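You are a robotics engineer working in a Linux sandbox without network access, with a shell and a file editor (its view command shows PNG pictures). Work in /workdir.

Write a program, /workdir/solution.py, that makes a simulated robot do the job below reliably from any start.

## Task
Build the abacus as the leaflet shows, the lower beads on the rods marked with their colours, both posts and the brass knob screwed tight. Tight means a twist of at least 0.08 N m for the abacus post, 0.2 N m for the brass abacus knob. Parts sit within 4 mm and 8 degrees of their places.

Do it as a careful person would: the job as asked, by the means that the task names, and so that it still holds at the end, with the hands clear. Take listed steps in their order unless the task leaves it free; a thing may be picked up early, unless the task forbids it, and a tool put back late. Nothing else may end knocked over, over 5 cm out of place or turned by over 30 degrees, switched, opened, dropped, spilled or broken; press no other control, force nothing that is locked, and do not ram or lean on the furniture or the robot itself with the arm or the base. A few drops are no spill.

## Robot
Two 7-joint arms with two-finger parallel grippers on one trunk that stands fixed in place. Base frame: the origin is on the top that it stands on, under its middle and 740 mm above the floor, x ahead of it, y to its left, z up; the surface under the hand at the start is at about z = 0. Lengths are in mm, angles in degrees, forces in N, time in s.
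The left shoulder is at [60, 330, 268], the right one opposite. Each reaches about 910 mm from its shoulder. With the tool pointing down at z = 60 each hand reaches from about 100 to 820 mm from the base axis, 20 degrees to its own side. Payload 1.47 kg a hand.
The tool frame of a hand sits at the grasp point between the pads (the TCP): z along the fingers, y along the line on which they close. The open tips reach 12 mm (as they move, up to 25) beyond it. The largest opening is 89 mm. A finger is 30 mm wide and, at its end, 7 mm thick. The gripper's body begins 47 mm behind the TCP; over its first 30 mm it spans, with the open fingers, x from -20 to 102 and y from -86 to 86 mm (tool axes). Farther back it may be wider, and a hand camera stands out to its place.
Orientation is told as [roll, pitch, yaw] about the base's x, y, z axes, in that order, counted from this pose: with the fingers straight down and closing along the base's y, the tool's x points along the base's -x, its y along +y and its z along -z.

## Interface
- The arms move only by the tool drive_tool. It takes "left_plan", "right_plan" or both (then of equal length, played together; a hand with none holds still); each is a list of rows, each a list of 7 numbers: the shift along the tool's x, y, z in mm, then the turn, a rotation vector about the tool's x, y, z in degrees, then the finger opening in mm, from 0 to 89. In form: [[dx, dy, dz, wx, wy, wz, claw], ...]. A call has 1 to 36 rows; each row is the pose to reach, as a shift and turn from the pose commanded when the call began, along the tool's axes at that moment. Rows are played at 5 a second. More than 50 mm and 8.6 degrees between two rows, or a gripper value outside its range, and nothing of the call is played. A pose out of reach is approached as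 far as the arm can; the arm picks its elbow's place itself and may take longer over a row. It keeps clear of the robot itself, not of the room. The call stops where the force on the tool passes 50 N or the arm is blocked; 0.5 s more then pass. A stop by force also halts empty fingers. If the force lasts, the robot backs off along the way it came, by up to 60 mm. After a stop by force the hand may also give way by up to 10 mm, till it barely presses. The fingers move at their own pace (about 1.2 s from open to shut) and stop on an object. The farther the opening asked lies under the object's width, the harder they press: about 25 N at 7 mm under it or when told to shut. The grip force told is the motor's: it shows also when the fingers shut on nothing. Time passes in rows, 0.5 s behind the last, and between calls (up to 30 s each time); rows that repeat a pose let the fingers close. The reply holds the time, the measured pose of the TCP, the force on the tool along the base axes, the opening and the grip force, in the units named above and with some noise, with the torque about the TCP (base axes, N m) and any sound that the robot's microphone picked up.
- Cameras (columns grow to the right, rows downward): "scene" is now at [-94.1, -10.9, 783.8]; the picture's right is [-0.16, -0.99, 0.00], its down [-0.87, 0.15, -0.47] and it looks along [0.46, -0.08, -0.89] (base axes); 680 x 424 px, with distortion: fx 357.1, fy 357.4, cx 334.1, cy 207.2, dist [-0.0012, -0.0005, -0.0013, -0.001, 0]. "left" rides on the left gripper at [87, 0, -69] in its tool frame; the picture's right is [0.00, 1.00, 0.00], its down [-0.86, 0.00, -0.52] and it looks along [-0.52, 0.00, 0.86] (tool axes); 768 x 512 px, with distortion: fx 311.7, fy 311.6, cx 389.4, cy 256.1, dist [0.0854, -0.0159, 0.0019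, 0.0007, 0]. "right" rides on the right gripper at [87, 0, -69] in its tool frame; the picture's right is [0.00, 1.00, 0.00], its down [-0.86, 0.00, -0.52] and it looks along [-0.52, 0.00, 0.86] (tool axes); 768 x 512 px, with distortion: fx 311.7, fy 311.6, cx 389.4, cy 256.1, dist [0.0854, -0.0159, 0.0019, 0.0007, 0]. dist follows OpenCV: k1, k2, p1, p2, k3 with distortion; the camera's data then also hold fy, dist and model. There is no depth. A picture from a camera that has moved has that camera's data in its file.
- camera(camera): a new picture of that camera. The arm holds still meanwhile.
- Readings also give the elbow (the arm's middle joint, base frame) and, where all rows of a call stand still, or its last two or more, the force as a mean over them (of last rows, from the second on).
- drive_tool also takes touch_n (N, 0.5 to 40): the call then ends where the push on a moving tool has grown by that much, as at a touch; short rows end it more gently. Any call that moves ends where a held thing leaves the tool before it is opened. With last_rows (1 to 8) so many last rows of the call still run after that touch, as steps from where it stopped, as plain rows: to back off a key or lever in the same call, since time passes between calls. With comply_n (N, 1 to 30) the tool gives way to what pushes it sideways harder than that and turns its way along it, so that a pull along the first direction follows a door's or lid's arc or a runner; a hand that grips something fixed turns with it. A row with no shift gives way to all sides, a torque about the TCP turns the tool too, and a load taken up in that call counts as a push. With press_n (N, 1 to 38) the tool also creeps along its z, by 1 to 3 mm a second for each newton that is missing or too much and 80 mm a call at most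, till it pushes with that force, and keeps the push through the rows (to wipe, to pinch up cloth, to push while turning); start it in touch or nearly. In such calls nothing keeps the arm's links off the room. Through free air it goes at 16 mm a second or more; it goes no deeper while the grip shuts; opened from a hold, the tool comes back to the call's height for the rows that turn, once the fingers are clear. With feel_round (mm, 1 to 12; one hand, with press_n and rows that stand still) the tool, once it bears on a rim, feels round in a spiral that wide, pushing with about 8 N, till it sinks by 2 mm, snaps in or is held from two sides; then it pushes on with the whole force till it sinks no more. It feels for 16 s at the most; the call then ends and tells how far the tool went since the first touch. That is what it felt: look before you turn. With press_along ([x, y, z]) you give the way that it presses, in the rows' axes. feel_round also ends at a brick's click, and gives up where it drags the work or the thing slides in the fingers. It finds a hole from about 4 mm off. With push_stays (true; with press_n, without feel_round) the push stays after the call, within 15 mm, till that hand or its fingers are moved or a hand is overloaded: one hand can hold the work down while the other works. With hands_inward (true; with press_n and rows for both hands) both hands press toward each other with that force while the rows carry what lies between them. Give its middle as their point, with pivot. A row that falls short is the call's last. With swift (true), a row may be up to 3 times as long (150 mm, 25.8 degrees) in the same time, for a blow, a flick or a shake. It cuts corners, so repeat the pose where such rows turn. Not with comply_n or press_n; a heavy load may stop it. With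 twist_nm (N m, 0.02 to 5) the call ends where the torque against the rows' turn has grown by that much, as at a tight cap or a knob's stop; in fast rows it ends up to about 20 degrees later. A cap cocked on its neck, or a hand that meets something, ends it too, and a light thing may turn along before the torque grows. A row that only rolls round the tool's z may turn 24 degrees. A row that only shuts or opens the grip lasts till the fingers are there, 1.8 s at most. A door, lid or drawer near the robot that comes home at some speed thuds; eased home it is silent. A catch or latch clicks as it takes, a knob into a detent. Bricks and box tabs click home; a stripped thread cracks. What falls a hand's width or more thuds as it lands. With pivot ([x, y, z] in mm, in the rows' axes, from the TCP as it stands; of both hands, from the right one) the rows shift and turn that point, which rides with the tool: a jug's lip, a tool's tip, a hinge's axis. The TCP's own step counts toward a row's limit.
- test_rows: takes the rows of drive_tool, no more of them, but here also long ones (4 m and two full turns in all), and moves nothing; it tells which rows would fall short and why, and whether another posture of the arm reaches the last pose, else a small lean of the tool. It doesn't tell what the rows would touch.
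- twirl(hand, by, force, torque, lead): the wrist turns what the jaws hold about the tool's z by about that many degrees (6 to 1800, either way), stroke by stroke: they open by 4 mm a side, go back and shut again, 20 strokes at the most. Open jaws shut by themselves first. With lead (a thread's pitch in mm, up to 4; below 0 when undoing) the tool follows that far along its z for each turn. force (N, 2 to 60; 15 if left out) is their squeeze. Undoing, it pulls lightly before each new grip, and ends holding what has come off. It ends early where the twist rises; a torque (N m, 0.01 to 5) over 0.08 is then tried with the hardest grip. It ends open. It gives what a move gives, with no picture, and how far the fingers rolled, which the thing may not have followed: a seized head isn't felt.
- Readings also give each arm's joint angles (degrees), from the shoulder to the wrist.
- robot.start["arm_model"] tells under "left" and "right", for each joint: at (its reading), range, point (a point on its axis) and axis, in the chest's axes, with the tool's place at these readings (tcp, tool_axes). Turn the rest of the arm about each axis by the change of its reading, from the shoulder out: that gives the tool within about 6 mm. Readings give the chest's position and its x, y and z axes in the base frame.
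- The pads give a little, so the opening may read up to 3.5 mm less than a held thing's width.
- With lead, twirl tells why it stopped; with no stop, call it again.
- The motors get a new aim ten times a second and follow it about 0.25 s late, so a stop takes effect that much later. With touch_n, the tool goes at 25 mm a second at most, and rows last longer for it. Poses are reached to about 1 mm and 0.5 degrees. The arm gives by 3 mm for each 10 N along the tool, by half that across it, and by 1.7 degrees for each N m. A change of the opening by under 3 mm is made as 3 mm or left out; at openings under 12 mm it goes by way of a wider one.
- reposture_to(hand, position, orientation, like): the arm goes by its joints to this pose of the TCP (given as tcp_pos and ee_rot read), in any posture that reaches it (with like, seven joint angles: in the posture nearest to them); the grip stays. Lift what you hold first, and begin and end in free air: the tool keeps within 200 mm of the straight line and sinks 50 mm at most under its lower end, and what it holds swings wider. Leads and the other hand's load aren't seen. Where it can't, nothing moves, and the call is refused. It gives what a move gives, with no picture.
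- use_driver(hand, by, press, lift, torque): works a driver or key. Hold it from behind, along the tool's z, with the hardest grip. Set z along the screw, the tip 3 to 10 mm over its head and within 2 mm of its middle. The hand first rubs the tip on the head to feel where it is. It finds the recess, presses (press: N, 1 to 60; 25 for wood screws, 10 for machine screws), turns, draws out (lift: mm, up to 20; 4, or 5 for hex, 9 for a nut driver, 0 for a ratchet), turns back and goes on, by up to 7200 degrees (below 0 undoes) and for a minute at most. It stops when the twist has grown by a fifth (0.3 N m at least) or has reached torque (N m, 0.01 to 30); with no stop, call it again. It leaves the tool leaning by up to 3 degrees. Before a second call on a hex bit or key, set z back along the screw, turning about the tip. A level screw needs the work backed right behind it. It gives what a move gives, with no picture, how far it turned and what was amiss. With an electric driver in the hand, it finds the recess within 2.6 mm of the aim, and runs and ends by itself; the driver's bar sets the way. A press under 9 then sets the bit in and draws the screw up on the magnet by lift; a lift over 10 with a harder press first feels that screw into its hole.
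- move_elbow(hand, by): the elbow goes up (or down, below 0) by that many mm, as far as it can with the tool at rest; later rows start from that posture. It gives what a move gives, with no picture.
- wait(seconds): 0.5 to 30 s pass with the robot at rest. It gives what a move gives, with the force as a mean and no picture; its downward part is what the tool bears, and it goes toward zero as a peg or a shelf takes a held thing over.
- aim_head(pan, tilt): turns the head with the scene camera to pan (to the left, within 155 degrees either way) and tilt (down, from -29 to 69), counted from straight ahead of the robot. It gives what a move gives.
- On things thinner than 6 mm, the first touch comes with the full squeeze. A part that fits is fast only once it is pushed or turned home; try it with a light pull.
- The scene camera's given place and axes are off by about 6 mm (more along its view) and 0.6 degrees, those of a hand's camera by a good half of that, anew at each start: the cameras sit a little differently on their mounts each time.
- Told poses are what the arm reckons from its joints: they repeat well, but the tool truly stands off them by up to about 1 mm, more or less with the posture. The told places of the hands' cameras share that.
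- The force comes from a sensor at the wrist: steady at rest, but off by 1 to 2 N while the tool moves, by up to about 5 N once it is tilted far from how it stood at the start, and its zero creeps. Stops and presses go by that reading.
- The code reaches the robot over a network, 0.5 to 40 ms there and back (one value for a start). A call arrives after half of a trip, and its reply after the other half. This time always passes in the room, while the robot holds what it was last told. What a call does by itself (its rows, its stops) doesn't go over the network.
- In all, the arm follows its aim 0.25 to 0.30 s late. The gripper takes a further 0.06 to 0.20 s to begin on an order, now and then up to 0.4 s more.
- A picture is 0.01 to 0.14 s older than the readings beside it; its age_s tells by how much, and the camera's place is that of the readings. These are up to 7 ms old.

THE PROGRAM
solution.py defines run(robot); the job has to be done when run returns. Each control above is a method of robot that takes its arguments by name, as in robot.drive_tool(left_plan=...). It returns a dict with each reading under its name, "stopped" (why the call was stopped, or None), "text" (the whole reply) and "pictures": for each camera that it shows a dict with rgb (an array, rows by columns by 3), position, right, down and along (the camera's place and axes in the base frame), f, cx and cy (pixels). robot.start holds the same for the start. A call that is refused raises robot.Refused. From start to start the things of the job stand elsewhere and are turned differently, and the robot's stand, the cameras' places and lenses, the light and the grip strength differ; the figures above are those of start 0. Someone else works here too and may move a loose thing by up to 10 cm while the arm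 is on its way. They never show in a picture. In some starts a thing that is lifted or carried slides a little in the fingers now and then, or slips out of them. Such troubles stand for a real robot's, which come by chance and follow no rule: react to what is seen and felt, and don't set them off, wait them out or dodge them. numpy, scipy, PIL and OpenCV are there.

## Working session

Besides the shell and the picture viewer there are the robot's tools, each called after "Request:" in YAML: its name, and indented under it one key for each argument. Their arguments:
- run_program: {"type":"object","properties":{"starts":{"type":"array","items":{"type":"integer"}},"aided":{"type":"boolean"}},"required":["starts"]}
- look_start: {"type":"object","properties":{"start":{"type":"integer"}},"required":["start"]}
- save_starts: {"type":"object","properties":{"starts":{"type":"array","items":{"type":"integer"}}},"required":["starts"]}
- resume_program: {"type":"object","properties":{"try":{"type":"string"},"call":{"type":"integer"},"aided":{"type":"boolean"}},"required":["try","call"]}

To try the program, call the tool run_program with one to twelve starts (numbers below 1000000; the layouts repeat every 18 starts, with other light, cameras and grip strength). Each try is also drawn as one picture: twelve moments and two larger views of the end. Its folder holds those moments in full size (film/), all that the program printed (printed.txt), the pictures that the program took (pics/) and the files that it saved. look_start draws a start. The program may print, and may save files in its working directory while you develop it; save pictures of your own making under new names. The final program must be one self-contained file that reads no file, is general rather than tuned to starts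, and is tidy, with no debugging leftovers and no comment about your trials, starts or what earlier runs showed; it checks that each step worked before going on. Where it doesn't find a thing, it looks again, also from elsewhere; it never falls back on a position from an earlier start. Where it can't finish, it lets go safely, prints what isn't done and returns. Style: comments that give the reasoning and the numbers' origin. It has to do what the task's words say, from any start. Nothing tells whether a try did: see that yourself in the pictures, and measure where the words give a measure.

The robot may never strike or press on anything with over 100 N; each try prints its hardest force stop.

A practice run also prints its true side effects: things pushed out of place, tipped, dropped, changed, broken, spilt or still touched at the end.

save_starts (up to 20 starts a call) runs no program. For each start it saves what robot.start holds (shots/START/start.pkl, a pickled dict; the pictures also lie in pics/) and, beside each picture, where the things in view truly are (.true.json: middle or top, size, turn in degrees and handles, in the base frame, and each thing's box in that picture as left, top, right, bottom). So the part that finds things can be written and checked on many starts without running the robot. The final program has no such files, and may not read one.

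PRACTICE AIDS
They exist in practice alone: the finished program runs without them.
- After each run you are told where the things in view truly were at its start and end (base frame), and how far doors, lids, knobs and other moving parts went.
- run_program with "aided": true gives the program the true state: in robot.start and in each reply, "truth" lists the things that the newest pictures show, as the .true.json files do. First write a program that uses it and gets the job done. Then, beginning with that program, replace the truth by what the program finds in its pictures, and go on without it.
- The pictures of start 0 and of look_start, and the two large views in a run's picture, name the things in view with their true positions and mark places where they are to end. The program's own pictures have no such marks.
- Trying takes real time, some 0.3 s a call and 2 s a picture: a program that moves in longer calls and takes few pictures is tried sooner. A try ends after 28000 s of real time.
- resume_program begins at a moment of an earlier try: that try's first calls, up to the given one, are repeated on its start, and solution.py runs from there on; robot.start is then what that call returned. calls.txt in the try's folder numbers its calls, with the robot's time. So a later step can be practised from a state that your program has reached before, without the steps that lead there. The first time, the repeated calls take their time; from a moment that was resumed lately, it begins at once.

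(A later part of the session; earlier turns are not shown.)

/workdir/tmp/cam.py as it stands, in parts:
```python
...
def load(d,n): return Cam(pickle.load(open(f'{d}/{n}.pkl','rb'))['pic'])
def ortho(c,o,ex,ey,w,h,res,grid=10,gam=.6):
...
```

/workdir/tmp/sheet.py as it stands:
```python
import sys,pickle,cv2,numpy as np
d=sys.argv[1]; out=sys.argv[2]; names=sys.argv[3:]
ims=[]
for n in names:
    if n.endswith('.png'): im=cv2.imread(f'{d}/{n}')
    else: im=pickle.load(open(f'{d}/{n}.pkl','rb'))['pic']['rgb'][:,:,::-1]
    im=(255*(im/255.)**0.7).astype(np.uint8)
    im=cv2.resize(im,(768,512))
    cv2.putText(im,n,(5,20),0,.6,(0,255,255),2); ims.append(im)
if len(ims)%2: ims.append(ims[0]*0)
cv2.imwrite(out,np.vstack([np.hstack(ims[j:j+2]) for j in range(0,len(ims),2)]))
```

Request:
run_program:
  starts: [0,18]

```text
start 0: the program ran to its end; ended at 300 s after 190 calls; force stops 0; side effects: none; picture: runs/008_start0/film.png
truly, at the start (base frame, mm): toy abacus base middle [380.0, -98.0, 103.0], turned -90.0 degrees; green abacus bead middle [197.0, -161.0, 10.0], turned -179.0 degrees; green abacus bead middle [356.0, 79.0, 10.0], turned -21.0 degrees; green abacus bead middle [239.0, -105.0, 10.0], turned -108.0 degrees; green abacus bead middle [295.0, 263.0, 10.0], turned 117.0 degrees; yellow abacus bead middle [76.0, -198.0, 10.0], turned -72.0 degrees; yellow abacus bead middle [294.0, -21.0, 10.0], turned 100.0 degrees; yellow abacus bead middle [524.0, -153.0, 10.0], turned -136.0 degrees; yellow abacus bead middle [76.0, 222.0, 10.0], turned 172.0 degrees; blue abacus bead middle [104.0, 84.0, 10.0], turned -24.0 degrees; blue abacus bead middle [448.0, -451.0, 10.0], turned 137.0 degrees; blue abacus bead middle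 [213.0, 18.0, 10.0], turned -172.0 degrees; blue abacus bead middle [379.0, 256.0, 10.0], turned -140.0 degrees; red abacus bead middle [196.0, -386.0, 10.0], turned 123.0 degrees; red abacus bead middle [142.0, 184.0, 10.0], turned -100.0 degrees; red abacus bead middle [501.0, 28.0, 10.0], turned 97.0 degrees
truly, at the end (base frame, mm): toy abacus base middle [380.0, -98.0, 103.0], turned -91.0 degrees; green abacus bead middle [197.0, -161.0, 10.0], turned -179.0 degrees; green abacus bead middle [356.0, 79.0, 10.0], turned -21.0 degrees; green abacus bead middle [239.0, -105.0, 10.0], turned -108.0 degrees; green abacus bead middle [295.0, 263.0, 10.0], turned 117.0 degrees; yellow abacus bead middle [76.0, -198.0, 10.0], turned -72.0 degrees; yellow abacus bead middle [294.0, -21.0, 10.0], turned 100.0 degrees; yellow abacus bead middle [524.0, -153.0, 10.0], turned -136.0 degrees; yellow abacus bead middle [76.0, 222.0, 10.0], turned 172.0 degrees; blue abacus bead middle [104.0, 84.0, 10.0], turned -24.0 degrees; blue abacus bead middle [448.0, -451.0, 10.0], turned 137.0 degrees; blue abacus bead middle [213.0, 18.0, 10.0], turned -172.0 degrees; blue abacus bead middle [379.0, 256.0, 10.0], turned -140.0 degrees; red abacus bead middle [196.0, -386.0, 10.0], turned 123.0 degrees; red abacus bead middle [142.0, 184.0, 10.0], turned -100.0 degrees; red abacus bead middle [501.0, 28.0, 10.0], turned 97.0 degrees

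start 18: the program ran to its end; ended at 268 s after 175 calls; force stops 0; side effects: none; picture: runs/008_start18/film.png
truly, at the start (base frame, mm): toy abacus base middle [380.0, -98.0, 103.0], turned -90.0 degrees; green abacus bead middle [197.0, -161.0, 10.0], turned -179.0 degrees; green abacus bead middle [356.0, 79.0, 10.0], turned -21.0 degrees; green abacus bead middle [239.0, -105.0, 10.0], turned -108.0 degrees; green abacus bead middle [295.0, 263.0, 10.0], turned 117.0 degrees; yellow abacus bead middle [76.0, -198.0, 10.0], turned -72.0 degrees; yellow abacus bead middle [294.0, -21.0, 10.0], turned 100.0 degrees; yellow abacus bead middle [524.0, -153.0, 10.0], turned -136.0 degrees; yellow abacus bead middle [76.0, 222.0, 10.0], turned 172.0 degrees; blue abacus bead middle [104.0, 84.0, 10.0], turned -24.0 degrees; blue abacus bead middle [448.0, -451.0, 10.0], turned 137.0 degrees; blue abacus bead middle [213.0, 18.0, 10.0], turned -172.0 degrees; blue abacus bead middle [379.0, 256.0, 10.0], turned -140.0 degrees; red abacus bead middle [196.0, -386.0, 10.0], turned 123.0 degrees; red abacus bead middle [142.0, 184.0, 10.0], turned -100.0 degrees; red abacus bead middle [501.0, 28.0, 10.0], turned 97.0 degrees
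truly, at the end (base frame, mm): toy abacus base middle [380.0, -98.0, 103.0], turned -90.0 degrees; green abacus bead middle [197.0, -161.0, 10.0], turned -179.0 degrees; green abacus bead middle [356.0, 79.0, 10.0], turned -21.0 degrees; green abacus bead middle [239.0, -105.0, 10.0], turned -108.0 degrees; green abacus bead middle [295.0, 263.0, 10.0], turned 117.0 degrees; yellow abacus bead middle [76.0, -198.0, 10.0], turned -72.0 degrees; yellow abacus bead middle [294.0, -21.0, 10.0], turned 100.0 degrees; yellow abacus bead middle [524.0, -153.0, 10.0], turned -136.0 degrees; yellow abacus bead middle [76.0, 222.0, 10.0], turned 172.0 degrees; blue abacus bead middle [104.0, 84.0, 10.0], turned -24.0 degrees; blue abacus bead middle [448.0, -451.0, 10.0], turned 137.0 degrees; blue abacus bead middle [213.0, 18.0, 10.0], turned -172.0 degrees; blue abacus bead middle [379.0, 256.0, 10.0], turned -140.0 degrees; red abacus bead middle [196.0, -386.0, 10.0], turned 123.0 degrees; red abacus bead middle [142.0, 184.0, 10.0], turned -100.0 degrees; red abacus bead middle [501.0, 28.0, 10.0], turned 97.0 degrees
```

```bash
cd /workdir; sed 's/ q \[.*//; s/.left_mean force.: \[[^]]*\],\? \?//; s/^right //; s/.stopped.: "\([^;]*\);.*/\1/' runs/008_start0/log.txt | grep -v ">> {}" | grep -v ^STOP| cut -c1-150 | sed -n '12,75p'
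```

```text
t 31.5 pos [519.7, -310.1, 168.0] rot [0.1, 0.1, -77.5] F [0.1, 0.0, 0.0] T [0.0, 0.0, -0.02] gap 29.5 0.1
settle [0.3 0.1 0. ]
t 32.3 pos [520.9, -310.0, 168.2] rot [0.1, 0.1, -77.5] F [0.0, 0.0, 0.1] T [0.0, 0.0, -0.01] gap 29.5 0.1
settle [-0.9  0.  -0.2]
t 33.0 pos [519.5, -309.9, 168.0] rot [0.0, 0.1, -77.5] F [0.2, 0.0, 0.0] T [0.01, 0.02, -0.02] gap 29.5 0.0
t 34.4 pos [519.5, -309.9, 168.0] rot [0.0, 0.1, -77.5] F [0.3, 0.1, 0.1] T [-0.01, 0.03, -0.01] gap 9.6 25.4
t 36.0 pos [519.9, -310.0, 200.2] rot [0.0, 0.1, -77.5] F [0.1, 0.0, -0.2] T [0.0, 0.0, -0.02] gap 9.6 24.8
t 37.6 pos [520.2, -310.5, 389.2] rot [-0.1, 0.1, -77.5] F [0.6, 0.1, -0.5] T [-0.03, 0.07, -0.02] gap 9.6 24.6
t 39.2 pos [379.4, -179.1, 390.1] rot [-0.2, -0.1, -13.6] F [0.3, -0.1, -0.4] T [0.03, 0.05, -0.02] gap 9.6 24.6
t 40.9 pos [380.3, -178.7, 196.4] rot [-0.2, -0.1, -13.7] F [0.1, 0.0, -0.4] T [-0.01, 0.01, -0.02] gap 9.6 25.1
settle [-0.3 -0.3 -0.4]
t 41.7 pos [380.4, -178.9, 196.4] rot [-0.2, -0.1, -13.8] F [0.0, 0.0, -0.2] T [0.0, -0.01, -0.01] gap 9.6 24.9
settle [-0.4 -0.1 -0.4]
t 42.4 pos [379.3, -179.8, 194.9] rot [-0.2, -0.1, -13.8] F [0.1, 0.0, -0.1] T [-0.01, 0.02, -0.01] gap 9.6 24.6
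t 44.5 pos [379.8, -179.4, 184.0] rot [-0.2, -0.1, -13.8] F [-0.1, 0.2, 0.5] T [-0.02, -0.02, 0.0] gap 9.6 25.4
   >> {stopped in row 7 (right hand): the force on the tool changed by as much as was asked
t 45.2 pos [379.9, -179.4, 184.0] rot [-0.2, 0.0, -13.7] F [-0.8, -0.4, 2.6] T [-0.03, 0.01, 0.0] gap 9.6 24.9
t 48.2 pos [379.9, -180.2, 183.5] rot [0.0, 0.0, 63.9] F [0.7, -2.4, 1.3] T [-0.02, -0.02, -0.02] gap 9.6 25.2
t 49.4 pos [379.1, -178.8, 183.6] rot [0.0, 0.0, 64.4] F [0.3, 0.0, 0.0] T [-0.01, 0.04, -0.01] gap 18.8 0.1
   >> {'right_mean force': [0.4, -0.59, 0.28]}
t 52.4 pos [379.4, -179.8, 183.1] rot [0.1, 0.1, -13.6] F [0.0, 0.1, 0.1] T [-0.01, 0.0, -0.01] gap 18.8 0.1
t 53.5 pos [379.4, -179.7, 183.0] rot [0.1, 0.1, -13.6] F [0.2, 0.8, 0.1] T [-0.01, 0.0, -0.01] gap 10.0 24.4
   >> {'right_mean force': [0.1, 0.53, 0.13]}
t 54.3 pos [379.4, -179.7, 183.0] rot [0.1, 0.1, -13.6] F [0.1, 0.7, 0.2] T [0.01, -0.01, -0.01] gap 10.0 24.2
t 57.3 pos [379.6, -180.3, 182.6] rot [-0.2, -0.2, 63.7] F [2.4, -2.1, 0.5] T [-0.03, -0.01, -0.01] gap 10.0 24.6
t 58.5 pos [379.8, -179.4, 182.4] rot [0.3, -0.1, 64.2] F [0.1, 0.1, 0.2] T [0.0, 0.01, -0.01] gap 18.8 0.0
   >> {'right_mean force': [0.62, -0.54, 0.24]}
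t 61.4 pos [379.3, -179.4, 182.4] rot [0.1, 0.0, -13.5] F [-0.1, -0.1, -0.2] T [0.02, -0.01, -0.01] gap 18.8 0.0
t 62.6 pos [379.4, -179.5, 182.3] rot [0.0, 0.0, -13.9] F [0.2, 0.0, -0.1] T [-0.03, 0.01, -0.01] gap 10.0 25.0
   >> {'right_mean force': [0.06, 0.05, -0.04]}
t 63.4 pos [379.4, -179.5, 182.3] rot [0.0, 0.0, -13.9] F [0.1, 0.1, -0.1] T [-0.03, 0.0, 0.0] gap 10.0 25.2
t 66.3 pos [379.6, -180.3, 181.8] rot [-0.1, 0.1, 64.1] F [-0.2, -2.8, 1.1] T [-0.01, -0.01, 0.0] gap 10.0 25.1
t 67.5 pos [379.6, -179.4, 181.5] rot [-0.1, 0.1, 64.1] F [0.0, 0.0, 0.1] T [0.0, 0.0, -0.01] gap 18.8 0.0
   >> {'right_mean force': [-0.01, -0.72, 0.32]}
t 70.5 pos [379.2, -179.5, 181.7] rot [0.1, 0.1, -13.3] F [0.0, 0.2, 0.1] T [-0.03, -0.01, -0.01] gap 18.8 0.1
t 71.9 pos [379.2, -179.6, 181.7] rot [0.0, 0.1, -13.9] F [-0.1, -0.3, 0.3] T [-0.05, 0.0, -0.03] gap 9.6 25.0
   >> {'right_mean force': [-0.09, -0.2, 0.2]}
t 72.7 pos [379.2, -179.6, 181.7] rot [0.0, 0.1, -13.9] F [-0.9, -0.5, 2.6] T [-0.05, 0.03, -0.04] gap 9.6 25.2
t 76.0 pos [379.7, -180.2, 181.1] rot [-0.1, 0.1, 64.1] F [0.0, -2.1, 0.8] T [-0.06, -0.03, -0.03] gap 9.6 25.1
t 77.2 pos [379.6, -179.2, 180.9] rot [-0.1, 0.1, 64.1] F [0.0, 0.2, 0.0] T [-0.04, -0.01, -0.01] gap 18.8 0.1
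   >> {'right_mean force': [0.0, -0.56, 0.3]}
t 80.2 pos [379.1, -179.3, 180.7] rot [0.1, 0.1, -13.5] F [0.1, 0.1, 0.0] T [-0.02, 0.0, -0.02] gap 18.8 0.0
t 81.6 pos [379.1, -179.5, 180.6] rot [0.1, 0.1, -13.6] F [0.0, -0.2, 0.1] T [-0.08, 0.0, -0.01] gap 10.0 24.9
   >> {'right_mean force': [-0.05, -0.07, 0.13]}
t 82.3 pos [379.1, -179.5, 180.6] rot [0.0, 0.1, -13.6] F [-0.1, -0.4, 0.2] T [-0.05, 0.01, -0.01] gap 10.0 24.7
t 85.7 pos [379.1, -180.3, 179.9] rot [0.1, 0.2, 63.9] F [-0.9, -2.3, 1.6] T [-0.03, -0.04, 0.01] gap 10.0 24.2
t 86.7 pos [379.2, -179.4, 179.9] rot [0.1, 0.2, 64.3] F [0.1, 0.2, -0.1] T [-0.02, 0.01, -0.01] gap 18.8 0.0
   >> {'right_mean force': [-0.13, -0.41, 0.35]}
t 89.7 pos [379.0, -179.3, 180.0] rot [0.2, -0.1, -13.4] F [0.0, -0.2, 0.3] T [0.03, -0.01, -0.02] gap 18.8 0.1
t 90.8 pos [379.0, -179.7, 179.9] rot [0.1, -0.1, -13.9] F [-0.1, -2.0, 0.2] T [-0.04, 0.02, 0.0] gap 9.6 24.7
   >> {'right_mean force': [-0.05, -1.2, 0.29]}
t 91.6 pos [379.0, -179.7, 179.9] rot [0.1, -0.1, -13.9] F [0.1, -2.3, 0.2] T [-0.08, 0.05, 0.0] gap 9.6 25.2
t 94.2 pos [379.7, -179.5, 179.8] rot [0.0, -0.1, -128.5] F [-0.1, 0.1, 0.0] T [-0.02, -0.02, -0.01] gap 10.0 25.2
   >> {'stopped': 'stopped in row 7 (right hand): the torque grew by the amount asked; the commanded pose is now the measured one'}
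t 95.3 pos [379.7, -179.5, 179.8] rot [-0.1, -0.1, -128.5] F [-0.1, 0.3, 0.0] T [-0.04, 0.0, 0.01] gap 10.0 24.7
   >> {'right_mean force': [-0.04, 0.15, 0.08]}
t 96.5 pos [379.7, -179.5, 179.8] rot [-0.1, -0.1, -128.5] F [-0.1, 0.1, 0.0] T [0.0, 0.0, 0.01] gap 10.0 25.3
   >> {'right_mean force': [-0.05, 0.19, 0.09]}
t 97.7 pos [379.7, -179.5, 179.8] rot [-0.1, -0.2, -128.5] F [-0.1, 0.3, 0.1] T [-0.04, 0.0, 0.02] gap 10.0 24.9
   >> {'right_mean force': [-0.04, 0.18, 0.08]}
t 98.9 pos [379.6, -179.6, 179.7] rot [0.0, -0.2, -134.1] F [-0.4, -0.2, 0.1] T [0.0, -0.03, 0.05] gap 10.0 24.8
t 100.0 pos [379.6, -179.7, 179.7] rot [0.0, -0.2, -140.3] F [0.1, 0.1, 0.1] T [-0.04, 0.02, 0.03] gap 10.0 24.8
t 101.2 pos [379.6, -179.7, 179.7] rot [0.0, -0.2, -146.1] F [0.1, 0.1, 0.0] T [-0.01, 0.01, 0.01] gap 10.0 25.4
t 102.4 pos [379.7, -179.7, 179.7] rot [0.0, -0.2, -152.4] F [0.3, 0.0, 0.2] T [0.01, 0.04, 0.08] gap 9.6 24.9
```

```bash
cd /workdir; f(){ sed 's/ q \[.*//; s/.left_mean force.: \[[^]]*\],\? \?//; s/^right //; s/.stopped.: ["'"'"']\([^;]*\);.*/\1/' $1 | grep -v ">> {}" | grep -v ^STOP| grep -v "mean force" | cut -c1-150; }; f runs/008_start0/log.txt | grep -B2 -A8 "torque grew" | sed -n '12,40p'; echo; f runs/008_start0/log.txt | grep -A2 -B1 "force on the tool" | tail -12;  python3 tmp/sheet.py runs/008_start0 tmp/a.png knob_100 knob_over knob_touch end;  cd tmp; python3 - <<'E'
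from cam import *
d='../runs/008_start0'
def lab(im,t): cv2.putText(im,t,(5,20),0,.6,(0,255,255),2); return im
r=[lab(ortho(load(d,n),[380-130,-30,420+240],[1,0,0],[0,0,-1],260,280,.52,grid=10,gam=.5),n) for n in ('side36','front89','front50','front36','front10','side10')]
cv2.imwrite('b.png',np.vstack([np.hstack(r[:3]),np.hstack(r[3:])]))
E
```

```text
--
t 168.9 pos [380.3, -17.3, 180.2] rot [0.0, 0.1, 5.5] F [0.4, -2.3, 0.0] T [-0.07, 0.02, -0.01] gap 10.0 25.1
t 170.6 pos [380.4, -16.2, 180.0] rot [-0.2, 0.0, -74.6] F [-0.1, 0.5, -0.1] T [0.01, 0.02, -0.05] gap 10.0 24.7
   >> {stopped in row 4 (right hand): the torque grew by the amount asked
t 171.8 pos [380.4, -16.3, 180.0] rot [-0.2, 0.0, -74.6] F [-0.5, 1.3, 0.0] T [0.03, 0.04, -0.03] gap 10.0 24.8
t 172.9 pos [380.4, -16.3, 180.0] rot [-0.2, 0.0, -74.6] F [-0.8, 1.6, 0.2] T [0.01, 0.02, -0.02] gap 10.0 25.4
t 174.1 pos [380.4, -16.3, 180.0] rot [-0.2, 0.0, -74.6] F [-0.7, 1.5, 0.2] T [0.05, 0.04, -0.01] gap 10.0 24.8
t 175.3 pos [380.5, -16.6, 180.0] rot [-0.1, 0.0, -80.7] F [0.2, -0.1, 0.0] T [0.01, 0.03, 0.02] gap 10.0 24.7
t 176.5 pos [380.2, -16.8, 180.2] rot [-0.1, -0.1, -86.6] F [0.2, -0.2, 0.0] T [-0.03, 0.03, 0.03] gap 10.0 24.9
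t 177.6 pos [380.2, -16.8, 180.2] rot [0.0, -0.1, -92.7] F [0.2, 0.1, 0.1] T [-0.03, 0.02, 0.03] gap 9.6 25.1
t 178.8 pos [380.3, -16.7, 180.2] rot [0.0, -0.1, -98.7] F [0.5, 0.0, 0.2] T [0.0, 0.05, 0.08] gap 9.6 25.0
t 180.0 pos [380.3, -16.7, 180.2] rot [0.0, -0.1, -98.7] F [0.4, 0.2, 0.0] T [-0.04, 0.06, -0.02] gap 18.8 0.0
--
t 280.6 pos [380.2, -98.4, 221.8] rot [0.0, -0.1, -3.3] F [-0.6, -1.2, 2.5] T [-0.06, 0.05, -0.03] gap 27.1 25.0
t 283.6 pos [380.2, -98.9, 220.9] rot [0.0, 0.1, 114.8] F [-1.6, 0.6, 0.1] T [0.01, 0.01, -0.28] gap 26.4 25.0
   >> {stopped in row 11 (right hand): the torque grew by the amount asked
t 284.8 pos [380.3, -99.0, 220.9] rot [0.0, 0.1, 115.1] F [-1.7, 0.9, 0.6] T [-0.15, 0.02, -0.05] gap 26.4 24.4
t 285.9 pos [380.2, -99.0, 220.9] rot [0.1, 0.0, 115.3] F [-1.2, 1.8, 0.1] T [-0.04, 0.0, 0.03] gap 26.4 25.4
t 287.1 pos [380.2, -99.0, 220.9] rot [0.1, 0.0, 115.3] F [-1.1, 1.2, 0.0] T [0.16, 0.0, -0.03] gap 26.4 24.2
t 288.3 pos [380.2, -99.0, 220.9] rot [0.1, 0.0, 110.0] F [-0.1, -0.5, 0.1] T [0.02, 0.01, 0.28] gap 26.8 25.0
t 289.5 pos [380.1, -99.0, 220.9] rot [0.1, 0.0, 103.8] F [-0.2, -0.4, 0.3] T [0.01, 0.04, 0.31] gap 26.8 25.0
t 290.6 pos [380.0, -99.0, 220.9] rot [0.0, 0.0, 97.8] F [0.4, -0.4, 0.1] T [-0.04, -0.03, 0.39] gap 26.8 24.9
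t 291.8 pos [380.0, -99.2, 220.8] rot [0.1, 0.1, 91.8] F [-0.8, -0.3, 0.5] T [0.0, 0.1, 0.3] gap 26.8 24.4
t 293.0 pos [380.4, -99.3, 220.9] rot [0.1, 0.1, 91.3] F [0.4, 0.0, -0.1] T [0.0, 0.05, -0.01] gap 36.0 0.1

t 122.6 pos [380.7, -17.4, 184.3] rot [-0.2, 0.1, 5.4] F [0.9, -2.4, 1.0] T [-0.02, -0.03, -0.01] gap 10.0 25.2
t 125.6 pos [380.4, -17.2, 183.7] rot [0.0, 0.0, 83.1] F [-0.1, -2.9, 0.8] T [-0.04, 0.01, 0.0] gap 10.0 24.7
--
t 196.6 pos [380.1, -97.7, 207.4] rot [0.1, -0.2, -90.0] F [-0.2, -0.2, 0.7] T [-0.03, 0.02, -0.02] gap 30.0 24.7
   >> {stopped in row 14 (right hand): the force on the tool changed by as much as was asked
t 197.6 pos [380.1, -97.7, 207.3] rot [0.1, -0.2, -90.0] F [0.2, -0.1, 0.0] T [0.01, 0.03, -0.02] gap 39.6 0.1
t 198.6 pos [379.2, -98.3, 270.5] rot [0.1, -0.2, -90.1] F [0.1, 0.1, -0.3] T [-0.04, 0.02, -0.02] gap 39.6 0.1
--
t 215.3 pos [379.5, -98.8, 227.3] rot [0.0, -0.1, -2.8] F [-1.0, -0.3, 0.4] T [0.01, 0.03, -0.02] gap 26.8 24.9
   >> {stopped in row 10 (right hand): the force on the tool changed by as much as was asked
t 216.1 pos [379.5, -98.8, 227.3] rot [0.0, -0.1, -2.9] F [-1.4, -0.2, 0.1] T [0.0, 0.02, -0.03] gap 26.8 25.2
t 219.1 pos [379.9, -99.1, 226.4] rot [0.1, -0.1, 75.0] F [-1.4, -0.2, 0.0] T [-0.02, 0.01, 0.01] gap 26.8 24.8
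```

View /workdir/tmp/a.png

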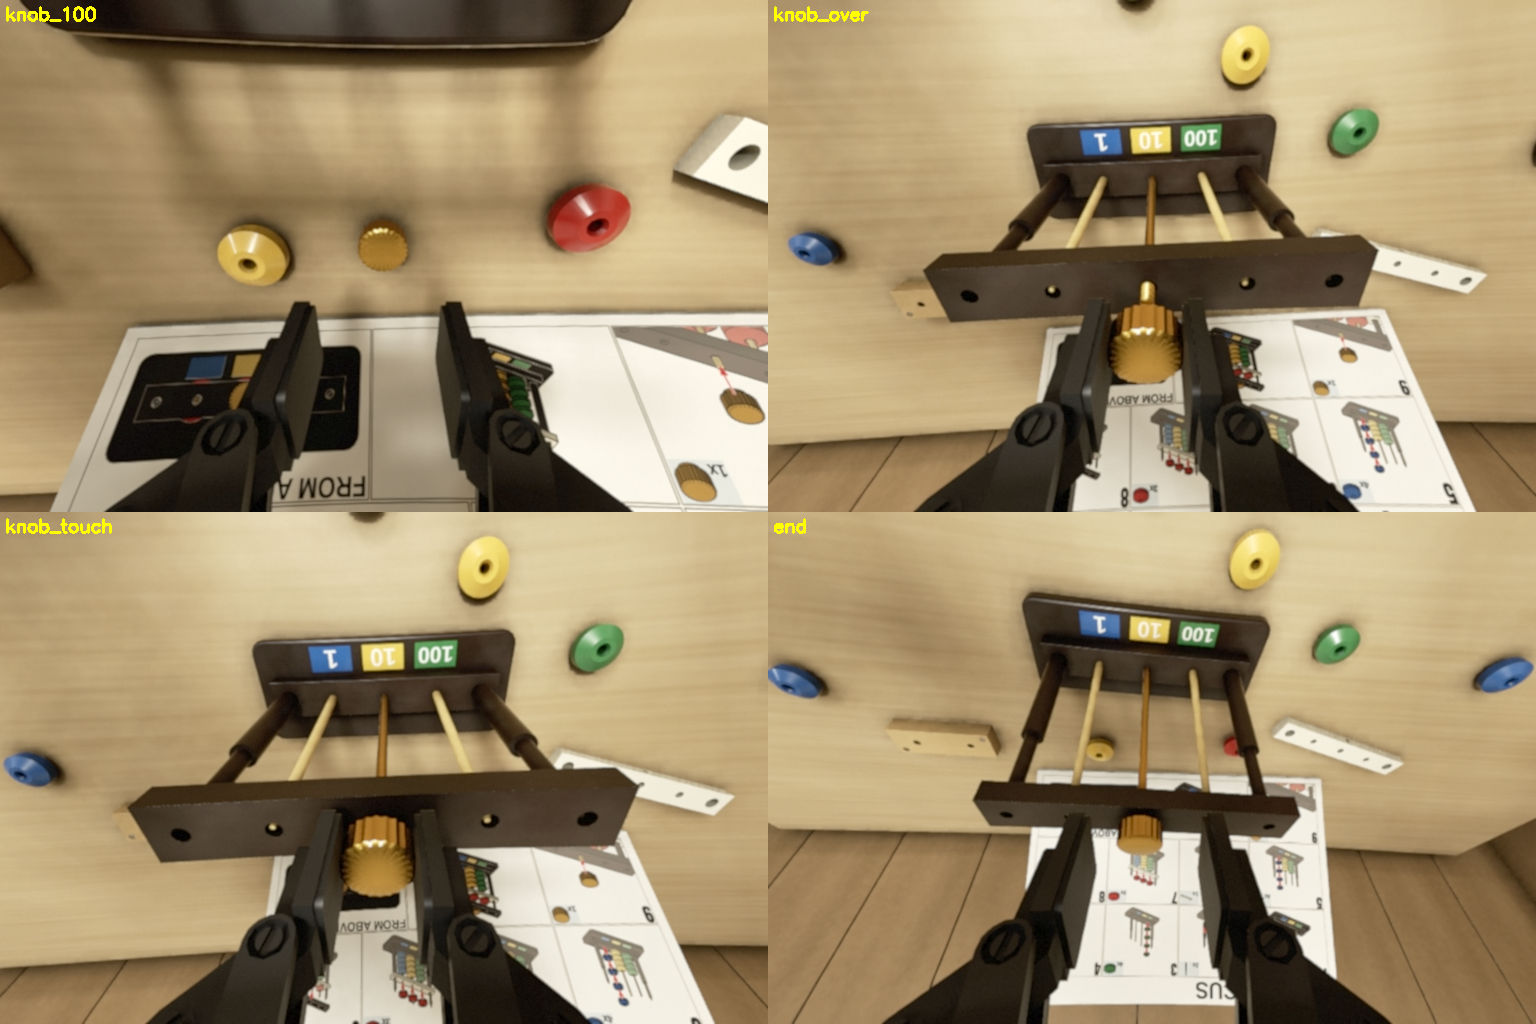

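View /workdir/tmp/b.png

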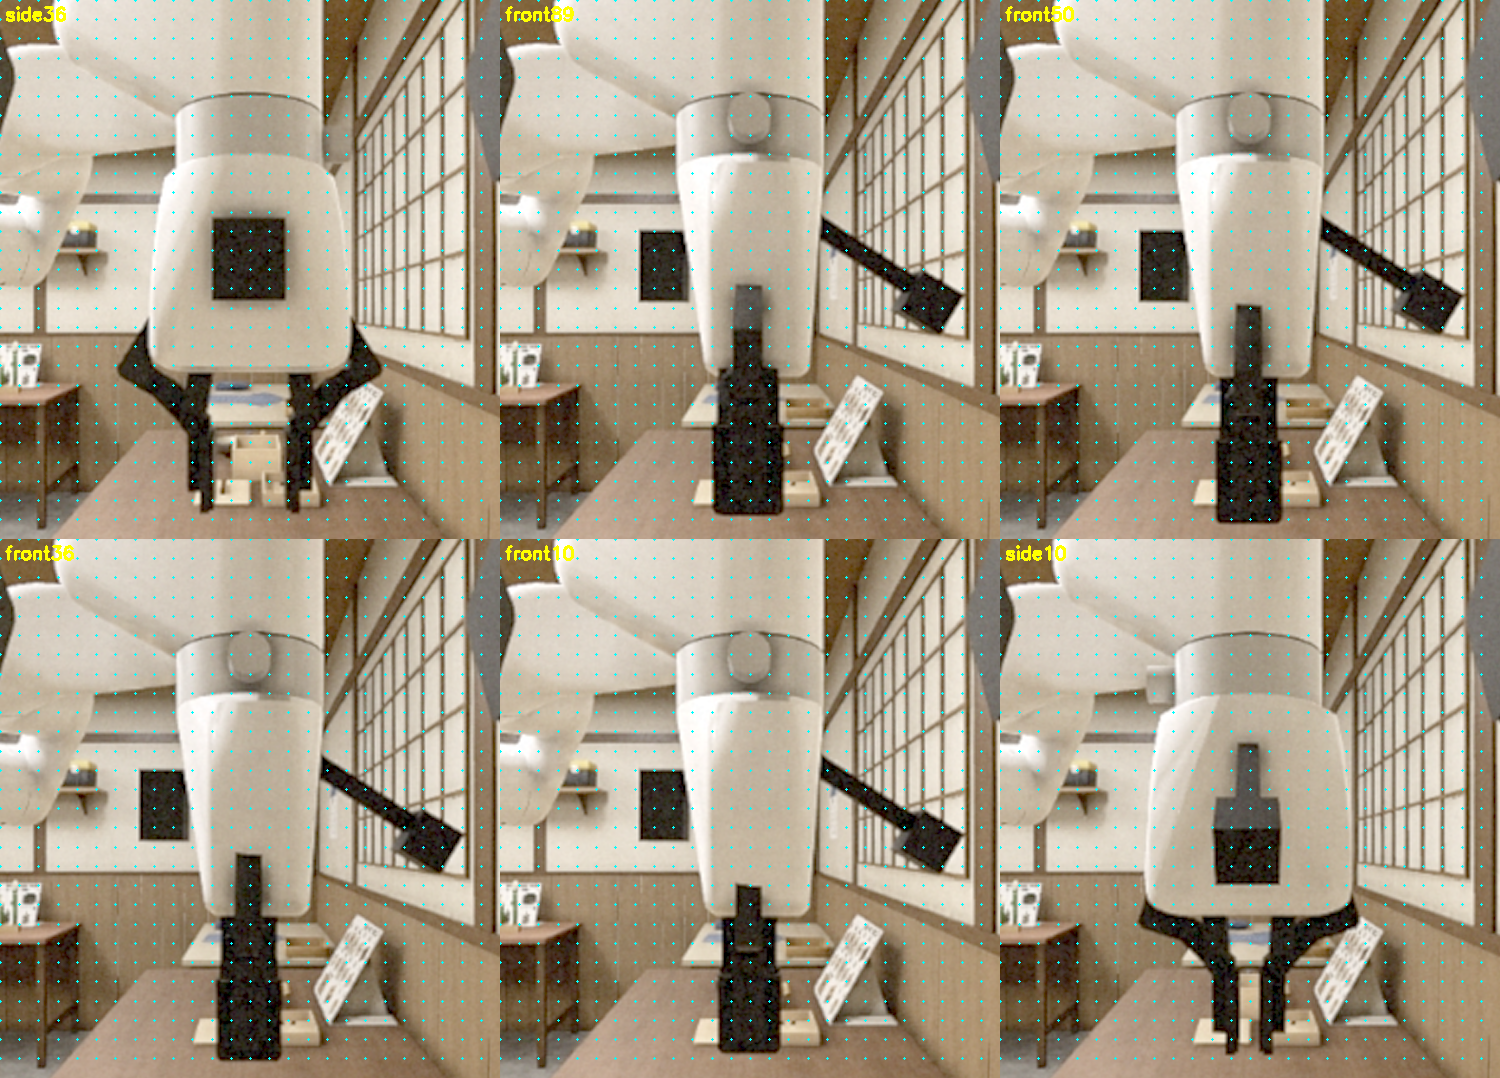

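```bash
cd /workdir && ls && cat dev/lib0.py dev/kin.py && ls runs
```

```text
dev
pics
runs
shots
solution.py
start0
tmp
import numpy as np, cv2, pickle, time
from scipy.spatial.transform import Rotation as Rot
R0=np.diag([-1.,1.,-1.])
def ori(yaw=0,pitch=0,roll=0): return Rot.from_euler('xyz',[roll,pitch,yaw],degrees=True).as_matrix()@R0
class Bot:
    def __init__(s,robot):
        s.r=robot; s.last=robot.start; s.cmd={}; s.gap={}
        for h in('left','right'):
            s.cmd[h]=s.meas(h); s.gap[h]=min(89,s.last[h+'_finger_gap'])
        s.n=0
    def meas(s,h):
        r=s.last[h+'_ee_rot']; return np.array(s.last[h+'_tcp_pos']),ori(r[2],r[1],r[0])
    def go(s,h,p=None,R=None,gap=None,step=40,astep=8,hold=0,**kw):
        p0,Ra=s.cmd[h]
        p=p0 if p is None else np.array(p,float); R=Ra if R is None else R
        gap=s.gap[h] if gap is None else gap
        while True:
            p0,Ra=s.cmd[h]
            d=Ra.T@(p-p0); w=Rot.from_matrix(Ra.T@R).as_rotvec(degrees=True)
            n=max(1,int(np.ceil(max(np.linalg.norm(d)/step,np.linalg.norm(w)/astep))))
            m=min(n,36-hold)
            rows=[[*(d*i/n),*(w*i/n),gap] for i in range(1,m+1)]
            rows+= [rows[-1]]*hold
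            rows=[[float(x) for x in r] for r in rows]
            s.last=s.r.drive_tool(**{h+'_plan':rows},**kw); s.gap[h]=gap
            s.cmd[h]=(p0+Ra@d*m/n,Ra@Rot.from_rotvec(w*m/n,degrees=True).as_matrix())
            if s.last['stopped']:
                s.cmd[h]=s.meas(h); print('STOP',s.last['stopped']); break
            if m==n: break
        s.show(h)
        return s.last
    def show(s,h):
        l=s.last
        print(h,'t',l['clock'],'pos',l[h+'_tcp_pos'],'rot',l[h+'_ee_rot'],'F',l[h+'_force'],'T',l[h+'_wrist_torque'],'gap',l[h+'_finger_gap'],l[h+'_gripper_force'],'q',l[h+'_joint angles'],list(l['pictures']))
    def pic(s,c,name=None):
        r=s.r.camera(camera=c); p=r['pictures'][c]
        pickle.dump({'pic':p,'read':{k:v for k,v in s.last.items() if k!="pictures"}},open(f'{name or s.n}.pkl','wb')); s.n+=1
        return p
def extra(r):
    base={'clock','text','pictures','truth','chest position','chest axes','head pan, tilt'}
    print('   >>',{k:v for k,v in r.items() if k not in base and not k.startswith(('left_','right_','stopped in')) and 'joints allow' not in k and v is not None or 'mean' in k})
class Kin:
    def __init__(s,m,chest):
        s.at=np.array(m['at']); s.range=np.array(m['range']); s.point=np.array(m['point'])+chest
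        a=np.array(m['axis']); s.axis=a/np.linalg.norm(a,axis=1)[:,None]
        s.tcp=np.array(m['tcp'])+chest; u,_,v=np.linalg.svd(np.array(m['tool_axes']).T); s.R=u@v
    def fk(s,q):
        q=np.atleast_2d(q); n=len(q); R=np.tile(np.eye(3),(n,1,1)); t=np.zeros((n,3)); P=[];A=[]
        for j in range(7):
            P.append(R@s.point[j]+t); A.append(R@s.axis[j])
            r=Rot.from_rotvec(np.radians(q[:,j]-s.at[j])[:,None]*s.axis[j]).as_matrix()
            R=R@r; t=P[-1]-R@s.point[j]
        return R@s.tcp+t,R@s.R,np.stack(P,1),np.stack(A,1)
    def ik(s,p,R,q0,it=40):
        q=np.array(np.atleast_2d(q0),float)
        for k in range(it):
            t,Rt,P,A=s.fk(q)
            e=np.concatenate([(p-t)/300,Rot.from_matrix(R@Rt.transpose(0,2,1)).as_rotvec()],1)
            J=np.concatenate([np.cross(A,t[:,None]-P)/300,A],2).transpose(0,2,1); J[:,:,2]=0
            dq=(J.transpose(0,2,1)@np.linalg.solve(J@J.transpose(0,2,1)+1e-3*np.eye(6),e[...,None]))[...,0]
            q+=np.degrees(dq/np.maximum(1,np.abs(dq).max(1,keepdims=True)/.5))
        q[:,6]=(q[:,6]+180)%360-180
        return q,np.abs(e).max(1)
def rpy(R): return [float(x) for x in Rot.from_matrix(R@R0).as_euler('xyz',degrees=True)]
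002_start1
003_start0
004_start0
005_start0
006_start0
007_start13
007_start8
007_start9
008_start0
008_start18
```

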